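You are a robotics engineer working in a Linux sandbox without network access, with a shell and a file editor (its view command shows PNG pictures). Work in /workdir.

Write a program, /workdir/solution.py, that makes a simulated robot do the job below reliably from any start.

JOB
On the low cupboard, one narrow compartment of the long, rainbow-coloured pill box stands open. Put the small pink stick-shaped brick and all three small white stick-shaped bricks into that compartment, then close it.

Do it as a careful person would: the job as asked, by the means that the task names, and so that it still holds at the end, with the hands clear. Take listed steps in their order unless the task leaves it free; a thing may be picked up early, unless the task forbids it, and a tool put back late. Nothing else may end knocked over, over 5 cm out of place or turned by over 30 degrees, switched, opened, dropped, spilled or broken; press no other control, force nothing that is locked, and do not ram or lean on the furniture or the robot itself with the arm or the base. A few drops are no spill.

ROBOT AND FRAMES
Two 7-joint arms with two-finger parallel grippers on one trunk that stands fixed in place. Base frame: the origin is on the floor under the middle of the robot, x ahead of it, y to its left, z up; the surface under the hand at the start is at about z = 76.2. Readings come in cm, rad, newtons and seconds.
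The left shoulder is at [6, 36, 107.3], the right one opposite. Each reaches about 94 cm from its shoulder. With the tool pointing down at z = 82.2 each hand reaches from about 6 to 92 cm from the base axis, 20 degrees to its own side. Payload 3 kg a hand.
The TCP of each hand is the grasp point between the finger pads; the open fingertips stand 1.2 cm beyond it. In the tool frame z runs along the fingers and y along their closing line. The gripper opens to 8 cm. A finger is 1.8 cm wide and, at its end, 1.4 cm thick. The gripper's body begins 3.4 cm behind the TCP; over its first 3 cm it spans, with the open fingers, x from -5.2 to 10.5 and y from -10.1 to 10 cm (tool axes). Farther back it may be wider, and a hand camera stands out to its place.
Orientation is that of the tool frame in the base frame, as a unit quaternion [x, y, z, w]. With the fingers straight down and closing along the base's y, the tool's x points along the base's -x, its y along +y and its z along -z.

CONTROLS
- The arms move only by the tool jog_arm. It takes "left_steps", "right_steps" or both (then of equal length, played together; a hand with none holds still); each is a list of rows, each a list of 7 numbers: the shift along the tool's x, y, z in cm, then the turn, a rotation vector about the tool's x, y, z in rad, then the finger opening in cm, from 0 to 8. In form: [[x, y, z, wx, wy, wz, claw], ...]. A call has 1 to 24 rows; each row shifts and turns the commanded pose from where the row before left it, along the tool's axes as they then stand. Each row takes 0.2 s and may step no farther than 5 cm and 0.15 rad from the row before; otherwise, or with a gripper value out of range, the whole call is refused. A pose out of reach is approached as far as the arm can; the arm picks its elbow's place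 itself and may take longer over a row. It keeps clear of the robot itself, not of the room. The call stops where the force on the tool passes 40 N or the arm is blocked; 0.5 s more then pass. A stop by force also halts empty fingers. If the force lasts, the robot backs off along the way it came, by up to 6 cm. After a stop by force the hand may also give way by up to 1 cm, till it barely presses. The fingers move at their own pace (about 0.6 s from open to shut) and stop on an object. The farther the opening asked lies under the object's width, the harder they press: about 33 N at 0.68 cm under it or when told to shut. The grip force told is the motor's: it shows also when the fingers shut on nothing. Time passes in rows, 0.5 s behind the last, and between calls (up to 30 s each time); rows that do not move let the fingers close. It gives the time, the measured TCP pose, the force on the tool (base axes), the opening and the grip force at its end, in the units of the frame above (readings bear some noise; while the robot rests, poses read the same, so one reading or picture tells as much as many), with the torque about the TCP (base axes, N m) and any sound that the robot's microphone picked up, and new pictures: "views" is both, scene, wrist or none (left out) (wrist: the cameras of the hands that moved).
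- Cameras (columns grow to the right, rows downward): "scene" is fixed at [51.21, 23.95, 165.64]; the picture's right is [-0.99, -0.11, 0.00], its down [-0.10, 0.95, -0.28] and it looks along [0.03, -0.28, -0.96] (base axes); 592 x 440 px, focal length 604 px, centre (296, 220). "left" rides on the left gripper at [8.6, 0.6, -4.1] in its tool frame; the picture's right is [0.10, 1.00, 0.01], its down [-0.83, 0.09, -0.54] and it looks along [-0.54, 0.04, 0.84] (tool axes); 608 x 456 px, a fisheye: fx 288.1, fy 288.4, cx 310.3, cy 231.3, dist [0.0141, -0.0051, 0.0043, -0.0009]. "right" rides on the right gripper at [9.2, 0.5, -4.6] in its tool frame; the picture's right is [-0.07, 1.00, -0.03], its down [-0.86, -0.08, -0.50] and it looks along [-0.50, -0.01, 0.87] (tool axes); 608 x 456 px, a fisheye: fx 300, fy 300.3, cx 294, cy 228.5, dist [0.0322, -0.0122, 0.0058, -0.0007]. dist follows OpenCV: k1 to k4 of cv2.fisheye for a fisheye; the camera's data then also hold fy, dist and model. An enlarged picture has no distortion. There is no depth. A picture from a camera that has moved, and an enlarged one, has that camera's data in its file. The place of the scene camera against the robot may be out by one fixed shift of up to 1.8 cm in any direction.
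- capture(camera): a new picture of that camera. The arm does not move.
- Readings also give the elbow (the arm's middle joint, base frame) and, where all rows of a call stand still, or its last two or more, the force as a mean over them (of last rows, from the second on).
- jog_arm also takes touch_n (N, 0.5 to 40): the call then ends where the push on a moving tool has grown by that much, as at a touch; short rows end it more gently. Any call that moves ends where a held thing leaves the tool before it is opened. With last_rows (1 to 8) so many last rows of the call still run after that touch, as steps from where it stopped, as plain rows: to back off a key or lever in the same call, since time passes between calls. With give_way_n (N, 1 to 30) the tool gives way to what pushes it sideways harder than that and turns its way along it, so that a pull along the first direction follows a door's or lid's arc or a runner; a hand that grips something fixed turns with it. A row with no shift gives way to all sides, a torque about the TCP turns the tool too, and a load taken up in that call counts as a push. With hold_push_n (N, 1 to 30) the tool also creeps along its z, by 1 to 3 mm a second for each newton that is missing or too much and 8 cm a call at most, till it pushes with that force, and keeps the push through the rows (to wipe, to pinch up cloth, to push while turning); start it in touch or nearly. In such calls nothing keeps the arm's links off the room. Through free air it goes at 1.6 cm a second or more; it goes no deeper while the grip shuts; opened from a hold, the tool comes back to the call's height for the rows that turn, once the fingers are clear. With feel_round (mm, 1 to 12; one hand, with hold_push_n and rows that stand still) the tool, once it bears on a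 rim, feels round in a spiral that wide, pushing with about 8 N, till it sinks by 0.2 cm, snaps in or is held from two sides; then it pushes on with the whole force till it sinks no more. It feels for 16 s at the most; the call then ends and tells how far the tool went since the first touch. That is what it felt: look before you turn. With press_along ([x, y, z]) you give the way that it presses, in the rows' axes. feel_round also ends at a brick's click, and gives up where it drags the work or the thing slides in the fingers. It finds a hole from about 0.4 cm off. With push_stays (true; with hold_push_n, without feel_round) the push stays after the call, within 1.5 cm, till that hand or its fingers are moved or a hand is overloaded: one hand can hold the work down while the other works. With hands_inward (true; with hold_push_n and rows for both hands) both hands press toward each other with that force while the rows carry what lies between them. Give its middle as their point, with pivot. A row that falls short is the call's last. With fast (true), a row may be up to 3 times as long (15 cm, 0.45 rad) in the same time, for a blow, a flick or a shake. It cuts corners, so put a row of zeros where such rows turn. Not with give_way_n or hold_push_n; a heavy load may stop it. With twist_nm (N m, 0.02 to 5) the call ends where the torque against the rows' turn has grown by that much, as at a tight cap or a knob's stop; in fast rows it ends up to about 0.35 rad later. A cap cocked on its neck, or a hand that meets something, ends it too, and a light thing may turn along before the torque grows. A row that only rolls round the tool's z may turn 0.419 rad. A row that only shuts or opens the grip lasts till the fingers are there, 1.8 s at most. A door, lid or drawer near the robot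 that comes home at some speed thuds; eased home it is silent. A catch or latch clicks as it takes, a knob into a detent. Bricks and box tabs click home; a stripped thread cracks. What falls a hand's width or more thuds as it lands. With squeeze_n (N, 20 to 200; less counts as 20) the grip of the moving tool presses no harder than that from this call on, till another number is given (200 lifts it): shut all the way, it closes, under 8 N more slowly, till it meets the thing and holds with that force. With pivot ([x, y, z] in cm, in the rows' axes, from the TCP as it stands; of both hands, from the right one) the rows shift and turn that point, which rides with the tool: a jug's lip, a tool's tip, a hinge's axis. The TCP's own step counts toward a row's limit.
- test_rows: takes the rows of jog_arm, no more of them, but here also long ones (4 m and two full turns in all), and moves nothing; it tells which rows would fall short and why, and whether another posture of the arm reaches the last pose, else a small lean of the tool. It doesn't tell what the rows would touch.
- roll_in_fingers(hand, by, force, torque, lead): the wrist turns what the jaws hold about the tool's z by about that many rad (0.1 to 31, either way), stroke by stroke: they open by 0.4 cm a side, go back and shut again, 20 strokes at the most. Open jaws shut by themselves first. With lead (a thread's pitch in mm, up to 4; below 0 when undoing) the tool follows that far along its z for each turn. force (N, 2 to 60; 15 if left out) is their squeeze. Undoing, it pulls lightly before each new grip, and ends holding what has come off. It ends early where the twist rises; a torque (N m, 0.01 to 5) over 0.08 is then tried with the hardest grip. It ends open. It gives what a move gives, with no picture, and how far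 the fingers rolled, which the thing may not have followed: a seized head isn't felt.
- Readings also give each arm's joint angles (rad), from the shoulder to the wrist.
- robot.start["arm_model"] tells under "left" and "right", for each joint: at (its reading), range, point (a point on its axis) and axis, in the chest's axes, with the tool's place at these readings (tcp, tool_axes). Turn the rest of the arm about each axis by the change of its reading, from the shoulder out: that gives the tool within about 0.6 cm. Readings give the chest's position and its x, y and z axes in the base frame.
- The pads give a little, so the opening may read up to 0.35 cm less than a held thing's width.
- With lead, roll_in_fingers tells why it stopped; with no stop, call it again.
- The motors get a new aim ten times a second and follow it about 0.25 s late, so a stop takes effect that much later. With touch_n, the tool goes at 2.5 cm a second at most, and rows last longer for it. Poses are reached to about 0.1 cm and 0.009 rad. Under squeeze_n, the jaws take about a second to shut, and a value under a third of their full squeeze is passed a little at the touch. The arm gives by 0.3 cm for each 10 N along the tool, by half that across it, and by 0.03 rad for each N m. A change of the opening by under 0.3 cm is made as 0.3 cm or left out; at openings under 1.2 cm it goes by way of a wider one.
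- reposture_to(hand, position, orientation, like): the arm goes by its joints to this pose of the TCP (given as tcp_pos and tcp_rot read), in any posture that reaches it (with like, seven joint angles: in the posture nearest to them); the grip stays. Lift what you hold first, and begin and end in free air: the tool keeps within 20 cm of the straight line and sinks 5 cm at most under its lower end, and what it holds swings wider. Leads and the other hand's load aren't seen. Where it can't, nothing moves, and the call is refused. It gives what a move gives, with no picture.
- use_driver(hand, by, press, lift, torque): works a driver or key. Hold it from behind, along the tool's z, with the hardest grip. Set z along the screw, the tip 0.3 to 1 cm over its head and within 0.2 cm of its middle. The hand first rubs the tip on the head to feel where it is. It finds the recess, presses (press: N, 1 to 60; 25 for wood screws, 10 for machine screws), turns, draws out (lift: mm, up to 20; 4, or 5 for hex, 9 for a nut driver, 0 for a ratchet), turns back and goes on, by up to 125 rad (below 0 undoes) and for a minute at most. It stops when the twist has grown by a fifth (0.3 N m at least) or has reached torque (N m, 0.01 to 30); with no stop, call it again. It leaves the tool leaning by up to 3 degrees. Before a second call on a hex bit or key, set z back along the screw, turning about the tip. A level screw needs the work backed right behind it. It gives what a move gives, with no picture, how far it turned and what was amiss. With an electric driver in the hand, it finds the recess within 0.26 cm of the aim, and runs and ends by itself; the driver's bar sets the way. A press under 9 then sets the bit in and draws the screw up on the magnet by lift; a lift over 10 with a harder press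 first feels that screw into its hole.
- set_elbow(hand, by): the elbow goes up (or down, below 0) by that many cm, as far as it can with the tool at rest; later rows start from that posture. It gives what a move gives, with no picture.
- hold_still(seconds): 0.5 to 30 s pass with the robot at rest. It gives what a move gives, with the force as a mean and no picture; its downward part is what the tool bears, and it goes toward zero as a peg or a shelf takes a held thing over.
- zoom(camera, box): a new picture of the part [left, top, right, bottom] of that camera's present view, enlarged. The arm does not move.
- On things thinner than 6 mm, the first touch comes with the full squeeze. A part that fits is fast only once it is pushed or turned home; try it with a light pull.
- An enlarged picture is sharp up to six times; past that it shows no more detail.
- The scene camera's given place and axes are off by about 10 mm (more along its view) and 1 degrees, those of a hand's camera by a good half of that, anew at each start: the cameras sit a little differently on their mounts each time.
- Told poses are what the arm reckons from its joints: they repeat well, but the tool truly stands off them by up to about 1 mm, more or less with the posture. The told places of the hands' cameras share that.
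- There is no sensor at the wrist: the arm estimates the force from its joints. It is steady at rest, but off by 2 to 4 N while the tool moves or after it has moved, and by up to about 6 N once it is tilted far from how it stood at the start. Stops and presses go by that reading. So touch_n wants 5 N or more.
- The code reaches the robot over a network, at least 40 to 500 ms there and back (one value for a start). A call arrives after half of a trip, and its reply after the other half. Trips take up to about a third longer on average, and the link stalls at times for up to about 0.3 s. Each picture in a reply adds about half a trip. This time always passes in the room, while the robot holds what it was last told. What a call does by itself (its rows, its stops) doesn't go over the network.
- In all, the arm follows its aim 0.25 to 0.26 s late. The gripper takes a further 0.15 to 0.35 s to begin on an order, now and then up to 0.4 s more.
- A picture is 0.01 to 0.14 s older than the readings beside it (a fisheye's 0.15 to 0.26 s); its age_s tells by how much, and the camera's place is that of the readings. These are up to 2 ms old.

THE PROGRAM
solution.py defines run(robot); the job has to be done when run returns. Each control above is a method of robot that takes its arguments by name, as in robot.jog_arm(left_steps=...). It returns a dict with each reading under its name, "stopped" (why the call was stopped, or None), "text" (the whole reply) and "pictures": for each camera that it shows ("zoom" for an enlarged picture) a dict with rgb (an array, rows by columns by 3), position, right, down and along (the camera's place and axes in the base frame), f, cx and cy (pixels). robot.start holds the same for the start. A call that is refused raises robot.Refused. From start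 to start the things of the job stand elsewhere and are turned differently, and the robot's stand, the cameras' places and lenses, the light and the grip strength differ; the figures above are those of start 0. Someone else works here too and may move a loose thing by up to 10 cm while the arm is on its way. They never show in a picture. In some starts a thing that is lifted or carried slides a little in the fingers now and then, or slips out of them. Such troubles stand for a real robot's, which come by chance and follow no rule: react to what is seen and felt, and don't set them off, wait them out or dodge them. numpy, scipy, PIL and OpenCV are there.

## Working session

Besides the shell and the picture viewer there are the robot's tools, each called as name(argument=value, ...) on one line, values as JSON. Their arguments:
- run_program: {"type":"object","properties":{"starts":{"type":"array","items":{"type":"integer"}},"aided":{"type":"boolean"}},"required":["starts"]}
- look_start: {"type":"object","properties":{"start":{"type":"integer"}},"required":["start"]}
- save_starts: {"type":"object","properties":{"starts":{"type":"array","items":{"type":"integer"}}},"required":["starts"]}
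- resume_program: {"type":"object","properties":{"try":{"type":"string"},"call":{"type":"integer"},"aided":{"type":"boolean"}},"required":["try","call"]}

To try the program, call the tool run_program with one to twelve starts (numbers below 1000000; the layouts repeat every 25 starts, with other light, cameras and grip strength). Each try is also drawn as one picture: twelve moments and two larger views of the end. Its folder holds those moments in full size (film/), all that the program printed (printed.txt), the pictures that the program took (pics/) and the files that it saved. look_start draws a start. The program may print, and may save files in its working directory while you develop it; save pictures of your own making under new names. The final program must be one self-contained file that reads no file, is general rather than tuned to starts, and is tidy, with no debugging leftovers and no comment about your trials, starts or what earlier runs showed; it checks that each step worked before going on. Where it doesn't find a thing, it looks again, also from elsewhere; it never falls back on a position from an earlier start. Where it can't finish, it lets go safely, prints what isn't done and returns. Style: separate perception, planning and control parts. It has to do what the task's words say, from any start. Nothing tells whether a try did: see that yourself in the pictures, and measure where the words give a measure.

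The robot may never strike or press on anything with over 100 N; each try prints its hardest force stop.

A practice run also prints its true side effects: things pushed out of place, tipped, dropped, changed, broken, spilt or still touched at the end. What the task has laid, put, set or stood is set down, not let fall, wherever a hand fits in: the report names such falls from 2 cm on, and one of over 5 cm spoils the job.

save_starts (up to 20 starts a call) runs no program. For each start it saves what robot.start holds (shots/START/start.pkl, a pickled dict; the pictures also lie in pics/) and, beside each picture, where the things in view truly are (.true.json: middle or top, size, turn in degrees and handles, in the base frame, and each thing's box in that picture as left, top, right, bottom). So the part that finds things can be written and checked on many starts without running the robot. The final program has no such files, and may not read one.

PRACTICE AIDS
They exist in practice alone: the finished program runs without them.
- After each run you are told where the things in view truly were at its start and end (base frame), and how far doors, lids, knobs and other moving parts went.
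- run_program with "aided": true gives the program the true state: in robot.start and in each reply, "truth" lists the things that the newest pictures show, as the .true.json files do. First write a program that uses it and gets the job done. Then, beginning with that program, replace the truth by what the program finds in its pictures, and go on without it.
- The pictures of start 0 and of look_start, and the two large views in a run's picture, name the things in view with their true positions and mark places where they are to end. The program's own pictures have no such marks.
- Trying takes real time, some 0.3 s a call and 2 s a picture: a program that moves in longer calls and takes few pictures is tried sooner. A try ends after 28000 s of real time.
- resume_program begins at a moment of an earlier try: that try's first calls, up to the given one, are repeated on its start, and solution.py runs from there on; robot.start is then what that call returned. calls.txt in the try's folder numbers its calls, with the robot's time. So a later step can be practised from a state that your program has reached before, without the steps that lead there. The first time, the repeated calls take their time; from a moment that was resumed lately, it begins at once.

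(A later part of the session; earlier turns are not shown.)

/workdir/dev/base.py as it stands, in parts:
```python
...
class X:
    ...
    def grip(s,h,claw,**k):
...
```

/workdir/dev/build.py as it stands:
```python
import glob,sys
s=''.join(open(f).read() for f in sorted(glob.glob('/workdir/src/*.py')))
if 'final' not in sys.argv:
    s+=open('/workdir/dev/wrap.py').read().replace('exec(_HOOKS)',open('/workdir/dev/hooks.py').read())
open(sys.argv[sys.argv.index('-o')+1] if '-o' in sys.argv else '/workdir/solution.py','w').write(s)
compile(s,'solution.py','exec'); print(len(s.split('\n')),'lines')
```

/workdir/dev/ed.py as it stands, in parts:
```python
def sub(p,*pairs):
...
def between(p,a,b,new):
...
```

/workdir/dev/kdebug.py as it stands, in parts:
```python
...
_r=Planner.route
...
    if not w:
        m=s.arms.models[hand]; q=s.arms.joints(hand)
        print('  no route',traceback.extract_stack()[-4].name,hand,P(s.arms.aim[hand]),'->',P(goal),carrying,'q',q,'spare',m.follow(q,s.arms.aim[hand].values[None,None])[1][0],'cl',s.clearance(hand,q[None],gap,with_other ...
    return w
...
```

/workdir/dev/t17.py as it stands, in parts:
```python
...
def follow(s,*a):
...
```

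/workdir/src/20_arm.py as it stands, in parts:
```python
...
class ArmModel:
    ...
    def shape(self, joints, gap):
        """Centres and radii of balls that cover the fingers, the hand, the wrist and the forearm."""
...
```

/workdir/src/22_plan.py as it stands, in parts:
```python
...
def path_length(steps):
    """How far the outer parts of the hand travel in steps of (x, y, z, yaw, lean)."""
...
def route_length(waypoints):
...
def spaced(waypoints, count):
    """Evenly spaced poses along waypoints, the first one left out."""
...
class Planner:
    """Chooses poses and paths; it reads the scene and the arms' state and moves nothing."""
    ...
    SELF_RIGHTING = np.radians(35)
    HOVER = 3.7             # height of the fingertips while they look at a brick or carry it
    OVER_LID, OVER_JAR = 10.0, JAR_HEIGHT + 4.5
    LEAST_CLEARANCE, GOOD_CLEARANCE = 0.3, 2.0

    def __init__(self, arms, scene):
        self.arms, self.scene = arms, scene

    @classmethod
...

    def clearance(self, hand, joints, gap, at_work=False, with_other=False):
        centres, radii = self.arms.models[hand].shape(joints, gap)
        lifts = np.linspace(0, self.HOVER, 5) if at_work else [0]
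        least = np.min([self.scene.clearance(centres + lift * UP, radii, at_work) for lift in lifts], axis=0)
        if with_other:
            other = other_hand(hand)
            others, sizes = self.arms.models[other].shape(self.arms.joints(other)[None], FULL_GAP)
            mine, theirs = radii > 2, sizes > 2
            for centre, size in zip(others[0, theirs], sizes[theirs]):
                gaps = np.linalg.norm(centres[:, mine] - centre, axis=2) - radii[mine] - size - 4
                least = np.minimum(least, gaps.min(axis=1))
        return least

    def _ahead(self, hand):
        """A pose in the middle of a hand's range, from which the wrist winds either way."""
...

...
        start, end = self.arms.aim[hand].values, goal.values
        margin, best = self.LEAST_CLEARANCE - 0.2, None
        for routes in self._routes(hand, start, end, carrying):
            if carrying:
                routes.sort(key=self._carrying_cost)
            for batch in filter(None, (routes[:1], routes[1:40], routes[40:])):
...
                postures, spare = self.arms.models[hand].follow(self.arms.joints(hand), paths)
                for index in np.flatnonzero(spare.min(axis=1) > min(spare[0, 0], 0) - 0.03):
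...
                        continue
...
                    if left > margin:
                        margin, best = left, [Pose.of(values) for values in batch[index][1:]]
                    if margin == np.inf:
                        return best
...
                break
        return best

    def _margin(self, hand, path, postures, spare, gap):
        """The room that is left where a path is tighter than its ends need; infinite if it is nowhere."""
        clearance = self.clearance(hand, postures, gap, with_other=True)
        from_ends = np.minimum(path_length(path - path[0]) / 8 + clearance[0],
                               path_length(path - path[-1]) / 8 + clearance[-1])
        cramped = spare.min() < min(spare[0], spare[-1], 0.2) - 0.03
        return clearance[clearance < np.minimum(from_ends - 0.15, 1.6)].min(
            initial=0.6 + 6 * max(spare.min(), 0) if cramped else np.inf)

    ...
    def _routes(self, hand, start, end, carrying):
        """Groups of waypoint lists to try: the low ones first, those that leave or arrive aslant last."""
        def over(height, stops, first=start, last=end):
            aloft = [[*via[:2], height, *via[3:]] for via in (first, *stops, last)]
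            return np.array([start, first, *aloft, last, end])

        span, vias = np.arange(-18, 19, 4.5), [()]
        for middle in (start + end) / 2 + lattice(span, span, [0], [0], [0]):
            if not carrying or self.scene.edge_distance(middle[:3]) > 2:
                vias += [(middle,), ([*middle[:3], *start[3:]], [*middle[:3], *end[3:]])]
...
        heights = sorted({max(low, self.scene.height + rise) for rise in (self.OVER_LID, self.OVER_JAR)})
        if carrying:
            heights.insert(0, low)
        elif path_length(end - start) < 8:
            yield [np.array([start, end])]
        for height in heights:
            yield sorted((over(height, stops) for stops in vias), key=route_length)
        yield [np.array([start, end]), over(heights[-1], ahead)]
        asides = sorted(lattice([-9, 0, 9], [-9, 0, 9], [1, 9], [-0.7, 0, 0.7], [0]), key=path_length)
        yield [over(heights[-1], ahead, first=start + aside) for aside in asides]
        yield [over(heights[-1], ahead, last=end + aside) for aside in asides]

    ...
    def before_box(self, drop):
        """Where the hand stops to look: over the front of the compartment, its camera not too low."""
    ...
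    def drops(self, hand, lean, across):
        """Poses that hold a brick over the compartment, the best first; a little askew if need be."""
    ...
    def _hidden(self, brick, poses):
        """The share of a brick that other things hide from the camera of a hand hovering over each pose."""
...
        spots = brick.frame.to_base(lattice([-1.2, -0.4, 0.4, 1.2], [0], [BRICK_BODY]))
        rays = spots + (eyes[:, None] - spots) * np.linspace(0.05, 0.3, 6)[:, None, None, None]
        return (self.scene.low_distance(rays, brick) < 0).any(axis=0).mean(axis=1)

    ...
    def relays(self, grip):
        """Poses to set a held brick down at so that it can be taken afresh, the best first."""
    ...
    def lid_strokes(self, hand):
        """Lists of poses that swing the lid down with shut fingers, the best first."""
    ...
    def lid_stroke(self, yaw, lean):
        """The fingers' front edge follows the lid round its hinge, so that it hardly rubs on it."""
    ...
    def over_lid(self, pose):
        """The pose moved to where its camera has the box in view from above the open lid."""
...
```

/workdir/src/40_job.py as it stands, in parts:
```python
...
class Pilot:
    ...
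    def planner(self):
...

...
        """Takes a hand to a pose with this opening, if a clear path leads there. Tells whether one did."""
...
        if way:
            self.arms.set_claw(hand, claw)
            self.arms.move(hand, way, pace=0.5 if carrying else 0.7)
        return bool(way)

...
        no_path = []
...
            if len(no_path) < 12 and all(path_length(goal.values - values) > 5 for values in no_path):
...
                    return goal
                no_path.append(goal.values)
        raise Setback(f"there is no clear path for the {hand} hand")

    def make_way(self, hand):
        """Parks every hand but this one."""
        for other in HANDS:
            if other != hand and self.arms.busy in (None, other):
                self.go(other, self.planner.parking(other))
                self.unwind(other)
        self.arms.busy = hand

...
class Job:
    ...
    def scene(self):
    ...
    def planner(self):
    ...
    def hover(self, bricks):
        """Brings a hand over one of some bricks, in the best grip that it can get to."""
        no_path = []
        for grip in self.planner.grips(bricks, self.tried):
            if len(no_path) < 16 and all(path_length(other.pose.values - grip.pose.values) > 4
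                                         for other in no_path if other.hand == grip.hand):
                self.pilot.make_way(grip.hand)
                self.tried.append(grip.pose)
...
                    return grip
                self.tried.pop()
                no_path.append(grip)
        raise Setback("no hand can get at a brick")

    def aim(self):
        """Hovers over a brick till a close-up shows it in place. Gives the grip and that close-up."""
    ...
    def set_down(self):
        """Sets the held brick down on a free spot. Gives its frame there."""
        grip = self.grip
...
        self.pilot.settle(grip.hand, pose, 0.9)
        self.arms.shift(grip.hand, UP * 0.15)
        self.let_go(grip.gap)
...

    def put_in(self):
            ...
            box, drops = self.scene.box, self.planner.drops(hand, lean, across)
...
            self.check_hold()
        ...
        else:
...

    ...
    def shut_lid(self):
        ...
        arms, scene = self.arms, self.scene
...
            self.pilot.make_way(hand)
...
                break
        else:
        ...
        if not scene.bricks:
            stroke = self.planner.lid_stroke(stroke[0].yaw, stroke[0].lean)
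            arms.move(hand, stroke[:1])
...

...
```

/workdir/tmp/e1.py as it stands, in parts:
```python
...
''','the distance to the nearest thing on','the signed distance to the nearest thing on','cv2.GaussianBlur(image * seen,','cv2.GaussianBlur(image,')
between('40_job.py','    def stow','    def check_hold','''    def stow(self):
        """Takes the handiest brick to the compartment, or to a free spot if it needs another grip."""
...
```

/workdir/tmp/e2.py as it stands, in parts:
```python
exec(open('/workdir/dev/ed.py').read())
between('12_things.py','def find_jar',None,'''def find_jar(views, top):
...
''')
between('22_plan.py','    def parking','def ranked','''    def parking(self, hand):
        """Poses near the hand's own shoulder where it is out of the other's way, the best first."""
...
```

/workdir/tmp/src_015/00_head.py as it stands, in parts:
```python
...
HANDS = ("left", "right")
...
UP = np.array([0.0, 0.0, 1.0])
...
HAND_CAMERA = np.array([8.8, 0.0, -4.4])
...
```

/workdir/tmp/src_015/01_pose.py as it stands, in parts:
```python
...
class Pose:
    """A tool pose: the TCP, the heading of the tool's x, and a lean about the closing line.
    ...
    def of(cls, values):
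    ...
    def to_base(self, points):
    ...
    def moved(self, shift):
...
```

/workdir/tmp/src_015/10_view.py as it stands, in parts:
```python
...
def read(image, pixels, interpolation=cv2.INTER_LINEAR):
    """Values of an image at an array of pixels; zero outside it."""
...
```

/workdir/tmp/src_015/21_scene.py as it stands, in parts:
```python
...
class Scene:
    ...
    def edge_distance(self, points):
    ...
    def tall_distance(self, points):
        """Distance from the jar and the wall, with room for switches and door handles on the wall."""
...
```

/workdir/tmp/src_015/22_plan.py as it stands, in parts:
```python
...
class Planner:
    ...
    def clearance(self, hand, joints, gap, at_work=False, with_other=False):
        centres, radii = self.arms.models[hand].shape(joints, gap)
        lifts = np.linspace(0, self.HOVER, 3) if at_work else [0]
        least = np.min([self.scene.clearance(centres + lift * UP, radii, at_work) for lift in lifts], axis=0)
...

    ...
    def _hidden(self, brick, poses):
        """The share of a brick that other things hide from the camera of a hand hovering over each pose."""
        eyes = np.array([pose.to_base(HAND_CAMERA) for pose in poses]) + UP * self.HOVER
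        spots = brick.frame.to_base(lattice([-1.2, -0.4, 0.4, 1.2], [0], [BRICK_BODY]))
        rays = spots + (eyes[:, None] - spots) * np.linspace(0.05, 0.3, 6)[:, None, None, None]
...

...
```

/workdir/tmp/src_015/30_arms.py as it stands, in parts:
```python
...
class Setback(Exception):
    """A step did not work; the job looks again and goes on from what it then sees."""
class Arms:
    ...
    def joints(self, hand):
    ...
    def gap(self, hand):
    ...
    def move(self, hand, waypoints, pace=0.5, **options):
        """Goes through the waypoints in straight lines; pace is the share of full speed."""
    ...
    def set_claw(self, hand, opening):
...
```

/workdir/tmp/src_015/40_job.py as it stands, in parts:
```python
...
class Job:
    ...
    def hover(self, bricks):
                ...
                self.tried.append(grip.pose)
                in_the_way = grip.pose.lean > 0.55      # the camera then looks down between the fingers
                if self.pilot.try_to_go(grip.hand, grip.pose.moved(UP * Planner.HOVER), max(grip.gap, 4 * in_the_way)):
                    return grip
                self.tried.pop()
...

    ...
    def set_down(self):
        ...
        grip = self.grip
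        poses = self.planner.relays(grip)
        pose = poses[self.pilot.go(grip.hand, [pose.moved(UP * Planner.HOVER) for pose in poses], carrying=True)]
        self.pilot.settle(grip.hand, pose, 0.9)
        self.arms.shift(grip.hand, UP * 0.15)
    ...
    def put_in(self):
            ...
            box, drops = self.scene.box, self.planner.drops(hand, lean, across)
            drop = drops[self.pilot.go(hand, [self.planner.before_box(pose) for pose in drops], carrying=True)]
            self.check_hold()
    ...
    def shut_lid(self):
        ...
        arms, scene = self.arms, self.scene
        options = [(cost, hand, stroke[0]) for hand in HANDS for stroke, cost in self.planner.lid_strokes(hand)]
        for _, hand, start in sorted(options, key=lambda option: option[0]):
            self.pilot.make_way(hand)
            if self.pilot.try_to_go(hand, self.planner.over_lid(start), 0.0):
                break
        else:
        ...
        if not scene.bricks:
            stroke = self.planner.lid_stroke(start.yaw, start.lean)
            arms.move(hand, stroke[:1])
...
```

```bash
cd /workdir && python - <<'EOF'
exec(open('dev/ed.py').read())
between('22_plan.py','    def route(self','    def _margin','''    def route(self, hand, goal, gap, carrying, onward):
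        """Waypoints to a goal that keep the arm clear, also at the poses that follow it; or None."""
        start, end = self.arms.aim[hand].values, goal.values
        margin, best = self.LEAST_CLEARANCE - 0.2, None
        for routes in self._routes(hand, start, end, carrying):
            if carrying:
                routes.sort(key=self._carrying_cost)
            for batch in filter(None, (routes[:1], routes[1:40], routes[40:])):
                count = int(max(route_length(way) for way in batch) / 1.3) + 4
                paths = np.array([[start, *spaced(way, count - 1), *(pose.values for pose in onward)] for way in batch])
                postures, spare = self.arms.models[hand].follow(self.arms.joints(hand), paths)
                for index in np.flatnonzero(spare.min(axis=1) > min(spare[0, 0], 0) - 0.03):
                    centres, radii = self.arms.models[hand].shape(postures[index, count - 1:], gap)
                    if (self.scene.tall_distance(centres) - radii).min() < self.LEAST_CLEARANCE - 0.1:
                        continue
                    left = self._margin(hand, paths[index, :count], postures[index, :count], spare[index, :count], gap)
                    if left > margin:
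                        margin, best = left, [Pose.of(values) for values in batch[index][1:]]
                    if margin == np.inf:
                        return best
            if carrying and margin > 0.8:
                break
        return best

''')
sub('22_plan.py','np.linspace(0, self.HOVER, 3) if at_work','np.linspace(0, self.HOVER, 5) if at_work',
'''        low, ahead = max(start[2], end[2]), [self._ahead(hand)]
''','''        low, ahead = max(start[2], end[2]), self._ahead(hand)
        ahead = [] if carrying and self.scene.edge_distance(ahead[:3]) < 2 else [ahead]
''')
between('40_job.py','    def try_to_go','    def make_way','''    def try_to_go(self, hand, goal, claw, carrying=False, onward=()):
        """Takes a hand to a pose with this opening, if a clear path leads there. Tells whether one did."""
        way = self.planner.route(hand, goal, self.arms.gap(hand) if carrying else claw, carrying, onward)
        if way:
            self.arms.set_claw(hand, claw)
            self.arms.move(hand, way, pace=0.5 if carrying else 0.7)
        return bool(way)

    def go(self, hand, goals, carrying=False, short_of=lambda goal: goal):
        """Takes a hand to, or short of, the first of some poses that a clear path leads to. Gives that pose."""
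        no_path = []
        for goal in goals:
            if len(no_path) < 12 and all(path_length(goal.values - values) > 5 for values in no_path):
                if self.try_to_go(hand, short_of(goal), self.arms.claw[hand], carrying, [goal]):
                    return goal
                no_path.append(goal.values)
        raise Setback(f"there is no clear path for the {hand} hand")

''')
sub('40_job.py',
'''                in_the_way = grip.pose.lean > 0.55      # the camera then looks down between the fingers
                if self.pilot.try_to_go(grip.hand, grip.pose.moved(UP * Planner.HOVER), max(grip.gap, 4 * in_the_way)):
''','''                claw = max(grip.gap, 4 * (grip.pose.lean > 0.55))       # a raised camera looks between the fingers
                if self.pilot.try_to_go(grip.hand, Planner.above(grip.pose), claw, onward=[grip.pose]):
''',
'''        poses = self.planner.relays(grip)
        pose = poses[self.pilot.go(grip.hand, [pose.moved(UP * Planner.HOVER) for pose in poses], carrying=True)]
''','''        pose = self.pilot.go(grip.hand, self.planner.relays(grip), carrying=True, short_of=Planner.above)
''',
'''drop = drops[self.pilot.go(hand, [self.planner.before_box(pose) for pose in drops], carrying=True)]''',
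'''drop = self.pilot.go(hand, drops, carrying=True, short_of=self.planner.before_box)''',
'''        options = [(cost, hand, stroke[0]) for hand in HANDS for stroke, cost in self.planner.lid_strokes(hand)]
        for _, hand, start in sorted(options, key=lambda option: option[0]):
            self.pilot.make_way(hand)
            if self.pilot.try_to_go(hand, self.planner.over_lid(start), 0.0):
''','''        options = [(cost, hand, stroke) for hand in HANDS for stroke, cost in self.planner.lid_strokes(hand)]
        for _, hand, stroke in sorted(options, key=lambda option: option[0]):
            self.pilot.make_way(hand)
            if self.pilot.try_to_go(hand, self.planner.over_lid(stroke[0]), 0.0, onward=stroke):
''','self.planner.lid_stroke(start.yaw, start.lean)','self.planner.lid_stroke(stroke[0].yaw, stroke[0].lean)')
sub('22_plan.py','''    def clearance(self, hand, joints''','''    @classmethod
    def above(cls, pose):
        return pose.moved(UP * cls.HOVER)

    def clearance(self, hand, joints''',
'''        eyes = np.array([pose.to_base(HAND_CAMERA) for pose in poses]) + UP * self.HOVER
''','''        eyes = np.array([self.above(pose).to_base(HAND_CAMERA) for pose in poses])
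''')
sub('/workdir/dev/kdebug.py','def route(s,hand,goal,gap,carrying=False):\n    w=_r(s,hand,goal,gap,carrying)','def route(s,hand,goal,gap,carrying,onward):\n    w=_r(s,hand,goal,gap,carrying,onward)')
EOF
python dev/build.py; export OMP_NUM_THREADS=1 OPENBLAS_NUM_THREADS=1 && ( (python dev/kin.py 0 1; python dev/kin.py 2 3 10; python dev/kin.py 203 207) > tmp/k0.txt 2>&1 & python dev/kin.py 303 308 > tmp/k1.txt 2>&1 & wait); grep -c . tmp/k0.txt tmp/k1.txt; grep -hE "BAD|s [0-9]|cl-|cl0.[0-1]|hi[5-9]|hi[12][0-9]" tmp/k0.txt tmp/k1.txt | cut -c1-220
```

```text
1914 lines
Still running in the background as job /tmp/bash_jobs.1000/f20bb15a08ec (pid 8292).
```

```bash
cat /tmp/bash_jobs.1000/f20bb15a08ec/stdout; head -21 /workdir/tmp/k0.txt | cut -c1-110
```

```text
1914 lines
tmp/k0.txt:101
tmp/k1.txt:100
2 10 OK  r0/0 l0/0 l-14/30 u r0/20 u cl0.6 hi21 ed5 15s 2  the right hand stopped short: out of reach 
204 1 BAD l0/0 r0/0 r-14/30 u cl1.0 hi4 ed6 15s 12  no hand can get at a brick 
205 18 OK  r0/0 r-7/0 r0/-20 u r21/-20 cl0.7 hi21 ed6 18s  
206 10 OK  l0/0 u u u r-14/0 r35/20 u l-14/90R u l0/0 u u cl-0.3 hi4 ed3 21s  
303 16 OK  r7/0 r7/0 l-7/-20 u u l-21/0 u cl0.9 hi21 ed4 19s  
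304 10 BAD l0/0 l0/0 l0/0 u u cl1.5 hi4 ed3 52s 12  no hand can get at a brick 
304 13 OK  r7/0 r7/0 r7/0 r7/0 u cl-0.7 hi4 ed7 8s  
305 9 OK  l0/0 u l0/10 l0/0 u r-21/0 u cl1.2 hi21 ed3 12s  
305 10 OK  l0/0 l0/0 l0/0 l49/30R u u r0/20 u u cl0.3 hi21 ed3 13s  
307 1 BAD r-7/0 r-7/0 r-7/0 cl1.5 hi4 ed8 14s 12  no hand can get at a brick 
307 6 OK  r0/0 u r0/30 l0/0 l28/20 u u u cl0.5 hi21 ed3 15s  
307 10 BAD r0/0 u r0/0 r0/0 cl1.5 hi4 ed3 18s 12  no hand can get at a brick 
0 0 OK  r0/0 r0/0 r14/0 r-21/-20 u cl1.1 hi4 ed4 8s  
0 1 OK  l0/0 l0/0 u r0/0 u l28/-70R u l0/0 cl1.2 hi4 ed8 10s  
0 2 OK  l0/0 u l0/10 l0/0 u u r-14/0 u u u cl1.1 hi4 ed3 5s  
0 3 OK  l0/0 l0/0 l0/0 l0/0 cl1.2 hi4 ed3 4s  
0 4 OK  l0/0 l0/0 l-7/0 l-14/0 u cl1.2 hi4 ed7 4s  
0 5 OK  r0/0 r0/0 r0/0 r0/0 cl1.2 hi4 ed2 4s  
0 6 OK  r0/0 r0/-10 r-7/-10 r0/30 cl1.2 hi4 ed3 8s  
0 7 OK  r0/0 r0/10 r0/0 r0/-30 u cl1.2 hi4 ed5 6s  
0 8 OK  l0/0 l0/0 l0/0 l-21/0 u cl1.2 hi4 ed4 6s  
0 9 OK  r0/0 r0/0 r0/30 r35/-30 cl1.1 hi4 ed3 6s  
0 10 OK  l0/0 l0/0 l7/30 u u u r-14/0 u cl0.9 hi4 ed3 11s  
0 11 OK  r0/0 r0/0 r0/0 r-21/-20 cl1.1 hi4 ed6 6s  
0 12 OK  r0/0 r0/10 l0/30 l0/80R l0/0 cl1.2 hi4 ed8 9s  
0 13 OK  r0/10 r0/0 r0/0 r0/0 u cl1.2 hi4 ed7 5s  
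0 14 OK  r0/0 r0/0 r0/0 r0/0 cl1.3 hi4 ed8 4s  
0 15 OK  l0/0 l0/0 u r0/0 r0/0 u cl1.2 hi4 ed9 6s  
0 16 OK  l0/0 l0/0 l0/0 r-7/0 u cl1.2 hi4 ed7 7s  
0 17 OK  r-7/0 r28/0 u u r-14/0 r35/0 u cl0.9 hi4 ed8 8s  
0 18 OK  r0/0 r0/0 r0/0 u r0/0 u cl1.2 hi4 ed4 5s  
0 19 OK  r0/0 r0/0 r0/0 r0/0 cl1.2 hi4 ed5 5s  
2 10 OK  r0/0 l0/0 l-14/30 u r0/20 u cl0.6 hi21 ed5 15s 2  the right hand stopped short: out of reach 
```

```bash
cd /workdir && ls && wc -l src/*.py && python dev/build.py final && wc -l solution.py && awk 'length>120' solution.py | head && python -m pyflakes solution.py 2>&1 | head
```

```text
dev
pics
runs
shots
solution.py
src
start0
tmp
   85 src/00_head.py
   40 src/01_pose.py
   80 src/10_view.py
   89 src/11_edges.py
  210 src/12_things.py
  116 src/13_bricks.py
  106 src/20_arm.py
   90 src/21_scene.py
  345 src/22_plan.py
  165 src/30_arms.py
  128 src/31_survey.py
  362 src/40_job.py
    4 src/90_run.py
 1820 total
1821 lines
1820 solution.py
python3.13: No module named pyflakes
```

run_program(starts=[692,710,738,767])

```text
start 692: the program ran to its end; ended at 252 s after 126 calls; force stops 0; side effects: none; picture: runs/021_start692/film.png
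truly, at the start (base frame, cm): four-stud brick middle [38.6, -28.0, 75.5], turned 60.0 degrees; parts box top [47.0, -36.1, 75.3], turned 68.0 degrees; four-stud brick middle [36.8, -46.3, 75.5], turned 170.0 degrees; four-stud brick middle [43.4, -51.5, 75.5], turned -20.0 degrees; four-stud brick middle [37.5, -35.3, 75.5], turned 88.0 degrees; flip middle [43.8, -34.8, 79.3], turned to 125.0 degrees (shut 0.0, open 125.0); flip middle [44.1, -43.4, 77.6], turned to -0.0 degrees (shut 0.0, open 125.0); flip middle [45.1, -41.0, 77.6], turned to -0.0 degrees (shut 0.0, open 125.0); flip middle [46.1, -38.6, 77.6], turned to -0.0 degrees (shut 0.0, open 125.0); kitchen scale middle [42.3, -4.3, 76.1], turned -97.0 degrees; flip middle [48.0, -33.8, 77.6], turned to -0.0 degrees (shut 0.0, open 125.0); pill box middle [47.0, -36.1, 76.3], turned 68.0 degrees; flip middle [49.0, -31.4, 77.6], turned to -0.0 degrees (shut 0.0, open 125.0); wide brick middle [58.7, -7.1, 75.9], turned 80.0 degrees; square brick middle [58.6, -10.9, 75.9], turned 78.0 degrees; kitchen scale tare button middle [33.0, -8.6, 77.1], slid to -0.0 (shut 0.0, open 0.2)
truly, at the end (base frame, cm): four-stud brick middle [46.7, -36.6, 76.5], turned -14.0 degrees; parts box top [47.0, -36.1, 75.3], turned 68.0 degrees; four-stud brick middle [47.5, -36.1, 75.9], turned -19.0 degrees; four-stud brick middle [47.3, -35.4, 76.4], turned 158.0 degrees; flip middle [47.1, -36.2, 77.6], turned to -0.0 degrees (shut 0.0, open 125.0); lid middle [42.8, -72.3, 91.9], turned -86.0 degrees; glass storage jar middle [42.8, -72.3, 83.4], turned -86.0 degrees; flip middle [44.1, -43.4, 77.6], turned to -0.0 degrees (shut 0.0, open 125.0); flip middle [45.1, -41.0, 77.6], turned to -0.0 degrees (shut 0.0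, open 125.0); square brick middle [57.2, -60.8, 75.9], turned 82.0 degrees; four-stud brick middle [57.7, -55.0, 75.9], turned 84.0 degrees; flip middle [46.1, -38.6, 77.6], turned to -0.0 degrees (shut 0.0, open 125.0); three-stud brick middle [60.0, -61.2, 75.9], turned 78.0 degrees; sorting tray middle [60.0, -58.1, 76.3], turned 88.0 degrees; six-stud brick middle [60.0, -55.1, 75.9], turned 92.0 degrees
truly, parts that move: flip turns from 0 (shut) to 125 (open) degrees: 125 at the start, 125 to 125 on the way, 125 at the end; flip turns from 0 (shut) to 125 (open) degrees: -0 at the start, -0 to -0 on the way, -0 at the end; flip turns from 0 (shut) to 125 (open) degrees: -0 at the start, -0 to -0 on the way, -0 at the end; flip turns from 0 (shut) to 125 (open) degrees: -0 at the start, -0 to -0 on the way, -0 at the end; flip turns from 0 (shut) to 125 (open) degrees: -0 at the start, -0 to -0 on the way, -0 at the end; flip turns from 0 (shut) to 125 (open) degrees: -0 at the start, -0 to -0 on the way, -0 at the end; kitchen scale tare button slides from 0 (shut) to 2 (open) mm: -0 at the start, -0 to -0 on the way, -0 at the end; flip turns from 0 (shut) to 125 (open) degrees: -0 at the start, -0 to -0 on the way, -0 at the end
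The four bricks are in the compartment and its lid is shut.

start 710: the program ran to its end; ended at 1414 s after 1056 calls; force stops 0; side effects: none; picture: runs/021_start710/film.png
truly, at the start (base frame, cm): four-stud brick middle [68.0, -26.0, 77.2], turned -40.0 degrees; parts box top [56.5, 8.0, 77.0], turned 58.0 degrees; four-stud brick middle [65.6, 24.9, 77.2], turned 149.0 degrees; four-stud brick middle [39.6, -20.1, 77.2], turned -76.0 degrees; four-stud brick middle [46.8, 9.6, 77.2], turned 92.0 degrees; flip middle [53.6, 9.8, 81.0], turned to 125.0 degrees (shut 0.0, open 125.0); lid middle [53.2, -25.6, 93.6], turned -105.0 degrees; glass storage jar middle [53.2, -25.6, 85.1], turned -105.0 degrees; square brick middle [68.5, -14.4, 77.6], turned 87.0 degrees; square brick middle [66.1, 35.5, 77.6], turned 82.0 degrees; wide brick middle [65.8, 39.3, 77.6], turned 85.0 degrees; three-stud brick middle [71.3, -14.5, 77.6], turned 82.0 degrees; wide brick middle [66.3, 31.6, 77.6], turned 106.0 degrees; square brick middle [68.4, 35.3, 77.6], turned 81.0 degrees; sorting tray middle [68.6, 35.5, 78.0], turned 92.0 degrees; wide brick middle [68.5, 39.2, 77.6], turned 96.0 degrees
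truly, at the end (base frame, cm): four-stud brick middle [61.9, -1.7, 77.2], turned 150.0 degrees; parts box top [56.5, 7.9, 77.0], turned 58.0 degrees; four-stud brick middle [71.9, 26.0, 77.2], turned 149.0 degrees; four-stud brick middle [56.5, 7.5, 77.6], turned 160.0 degrees; four-stud brick middle [46.8, 9.6, 77.2], turned 92.0 degrees; flip middle [53.6, 9.7, 81.0], turned to 125.0 degrees (shut 0.0, open 125.0); lid middle [53.2, -25.6, 93.6], turned -105.0 degrees
truly, parts that move: flip turns from 0 (shut) to 125 (open) degrees: 125 at the start, 125 to 125 on the way, 125 at the end; flip turns from 0 (shut) to 125 (open) degrees: 125 at the start, 125 to 125 on the way, 125 at the end; flip turns from 0 (shut) to 125 (open) degrees: -0 at the start, -0 to -0 on the way, -0 at the end; flip turns from 0 (shut) to 125 (open) degrees: -0 at the start, -0 to -0 on the way, -0 at the end; flip turns from 0 (shut) to 125 (open) degrees: -0 at the start, -0 to -0 on the way, -0 at the end; flip turns from 0 (shut) to 125 (open) degrees: -0 at the start, -0 to -0 on the way, -0 at the end; flip turns from 0 (shut) to 125 (open) degrees: -0 at the start, -0 to -0 on the way, -0 at the end; flip turns from 0 (shut) to 125 (open) degrees: -0 at the start, -0 to -0 on the way, -0 at the end
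Looking again: a white brick is not where it was seen
Looking again: the pill box is never seen twice in the same place
Looking again: the pill box is never seen twice in the same place
Looking again: the pill box is never seen twice in the same place
Looking again: the pill box is never seen twice in the same place
Looking again: the pill box is never seen twice in the same place
Looking again: the pill box is never seen twice in the same place
Looking again: the pill box is never seen twice in the same place
Looking again: the pill box is never seen twice in the same place
Looking again: the pill box is never seen twice in the same place
Looking again: the pill box is never seen twice in the same place
Looking again: the pill box is never seen twice in the same place
Looking again: the pill box is never seen twice in the same place
Looking again: the pill box is never seen twice in the same place
Looking again: the pill box is never seen twice in the same place
Looking again: the pill box is never seen twice in the same place
Looking again: the pill box is never seen twice in the same place
Looking again: the pill box is never seen twice in the same place
Not done: a pink brick is not in the compartment; a white brick is not in the compartment; a white brick is not in the compartment; the lid is not shut.

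start 738: the program ran to its end; ended at 219 s after 118 calls; force stops 0; side effects: none; picture: runs/021_start738/film.png
truly, at the start (base frame, cm): four-stud brick middle [38.2, -23.5, 77.2], turned -172.0 degrees; parts box top [48.3, -49.8, 77.1], turned -92.0 degrees; four-stud brick middle [43.0, -29.5, 77.2], turned 97.0 degrees; four-stud brick middle [61.7, -48.3, 77.2], turned -25.0 degrees; four-stud brick middle [42.1, -35.5, 77.2], turned 91.0 degrees; flip middle [51.7, -49.9, 81.0], turned to 125.0 degrees (shut 0.0, open 125.0); flip middle [48.3, -47.2, 79.4], turned to -0.0 degrees (shut 0.0, open 125.0); flip middle [48.3, -44.6, 79.4], turned to -0.0 degrees (shut 0.0, open 125.0); flip middle [48.1, -52.4, 79.4], turned to -0.0 degrees (shut 0.0, open 125.0); lid middle [49.7, -71.7, 93.7], turned -41.0 degrees; flip middle [48.4, -42.0, 79.4], turned to -0.0 degrees (shut 0.0, open 125.0); flip middle [48.0, -55.0, 79.4], turned to -0.0 degrees (shut 0.0, open 125.0); flip middle [47.9, -57.6, 79.4], turned to -0.0 degrees (shut 0.0, open 125.0); pill box middle [48.3, -49.8, 78.0], turned -92.0 degrees; wide brick middle [61.6, -6.1, 77.6], turned 84.0 degrees; kitchen scale middle [42.4, -4.6, 77.8], turned -78.0 degrees
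truly, at the end (base frame, cm): four-stud brick middle [48.0, -50.1, 78.3], turned 176.0 degrees; parts box top [48.3, -49.8, 77.1], turned -92.0 degrees; four-stud brick middle [48.1, -50.7, 77.7], turned -3.0 degrees; four-stud brick middle [48.3, -49.4, 77.6], turned -12.0 degrees; four-stud brick middle [48.1, -49.2, 78.2], turned -179.0 degrees; flip middle [48.2, -49.8, 79.4], turned to -0.0 degrees (shut 0.0, open 125.0); lid middle [49.7, -71.7, 93.7], turned -41.0 degrees
truly, parts that move: flip turns from 0 (shut) to 125 (open) degrees: 125 at the start, -0 to 125 on the way, -0 at the end; flip turns from 0 (shut) to 125 (open) degrees: -0 at the start, -0 to -0 on the way, -0 at the end; flip turns from 0 (shut) to 125 (open) degrees: -0 at the start, -0 to -0 on the way, -0 at the end; flip turns from 0 (shut) to 125 (open) degrees: -0 at the start, -0 to -0 on the way, -0 at the end; flip turns from 0 (shut) to 125 (open) degrees: -0 at the start, -0 to -0 on the way, -0 at the end; flip turns from 0 (shut) to 125 (open) degrees: -0 at the start, -0 to -0 on the way, -0 at the end; flip turns from 0 (shut) to 125 (open) degrees: -0 at the start, -0 to -0 on the way, -0 at the end; kitchen scale tare button slides from 0 (shut) to 2 (open) mm: -0 at the start, -0 to -0 on the way, -0 at the end
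The four bricks are in the compartment and its lid is shut.

start 767: the program ran to its end; ended at 370 s after 169 calls; force stops 0; side effects: none; picture: runs/021_start767/film.png
truly, at the start (base frame, cm): four-stud brick middle [38.6, -28.0, 75.5], turned 60.0 degrees; parts box top [47.0, -36.1, 75.3], turned 68.0 degrees; four-stud brick middle [36.8, -46.3, 75.5], turned 170.0 degrees; four-stud brick middle [43.4, -51.5, 75.5], turned -20.0 degrees; four-stud brick middle [37.5, -35.3, 75.5], turned 88.0 degrees; flip middle [43.8, -34.8, 79.3], turned to 125.0 degrees (shut 0.0, open 125.0); lid middle [42.8, -72.3, 91.9], turned -86.0 degrees; square brick middle [58.6, -10.9, 75.9], turned 78.0 degrees; wide brick middle [58.7, -7.1, 75.9], turned 80.0 degrees; square brick middle [61.0, -11.2, 75.9], turned 76.0 degrees; wide brick middle [58.6, -14.8, 75.9], turned 102.0 degrees; wide brick middle [61.3, -7.3, 75.9], turned 92.0 degrees; sorting tray middle [61.2, -11.1, 76.3], turned 88.0 degrees; three-stud brick middle [61.1, -14.8, 75.9], turned 74.0 degrees; flip middle [44.1, -43.4, 77.6], turned to -0.0 degrees (shut 0.0, open 125.0); square brick middle [63.6, -11.2, 75.9], turned 75.0 degrees
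truly, at the end (base frame, cm): parts box top [47.0, -36.3, 75.3], turned 68.0 degrees; four-stud brick middle [47.0, -37.2, 76.4], turned 158.0 degrees; four-stud brick middle [47.1, -36.6, 75.9], turned -1.0 degrees; four-stud brick middle [47.3, -35.8, 76.5], turned 161.0 degrees; flip middle [47.1, -36.3, 77.6], turned to -0.0 degrees (shut 0.0, open 125.0); lid middle [42.8, -72.3, 91.9], turned -86.0 degrees; glass storage jar middle [42.8, -72.3, 83.4], turned -86.0 degrees; flip middle [44.2, -43.5, 77.6], turned to -0.0 degrees (shut 0.0, open 125.0); flip middle [45.1, -41.1, 77.6], turned to -0.0 degrees (shut 0.0, open 125.0); square brick middle [57.2, -60.8, 75.9], turned 82.0 degrees; four-stud brick middle [57.7, -55.0, 75.9], turned 84.0 degrees; flip middle [46.1, -38.7, 77.6], turned to -0.0 degrees (shut 0.0, open 125.0); three-stud brick middle [60.0, -61.2, 75.9], turned 78.0 degrees; sorting tray middle [60.0, -58.1, 76.3], turned 88.0 degrees; six-stud brick middle [60.0, -55.1, 75.9], turned 92.0 degrees
truly, parts that move: flip turns from 0 (shut) to 125 (open) degrees: 125 at the start, 125 to 125 on the way, 125 at the end; flip turns from 0 (shut) to 125 (open) degrees: -0 at the start, -0 to -0 on the way, -0 at the end; flip turns from 0 (shut) to 125 (open) degrees: -0 at the start, -0 to -0 on the way, -0 at the end; flip turns from 0 (shut) to 125 (open) degrees: -0 at the start, -0 to -0 on the way, -0 at the end; flip turns from 0 (shut) to 125 (open) degrees: -0 at the start, -0 to -0 on the way, -0 at the end; flip turns from 0 (shut) to 125 (open) degrees: 125 at the start, 125 to 125 on the way, 125 at the end; flip turns from 0 (shut) to 125 (open) degrees: -0 at the start, -0 to -0 on the way, -0 at the end; kitchen scale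 tare button slides from 0 (shut) to 2 (open) mm: -0 at the start, -0 to -0 on the way, -0 at the end
Looking again: a white brick is not where it was seen
Looking again: a pink brick is not where it was seen
The four bricks are in the compartment and its lid is shut.
```

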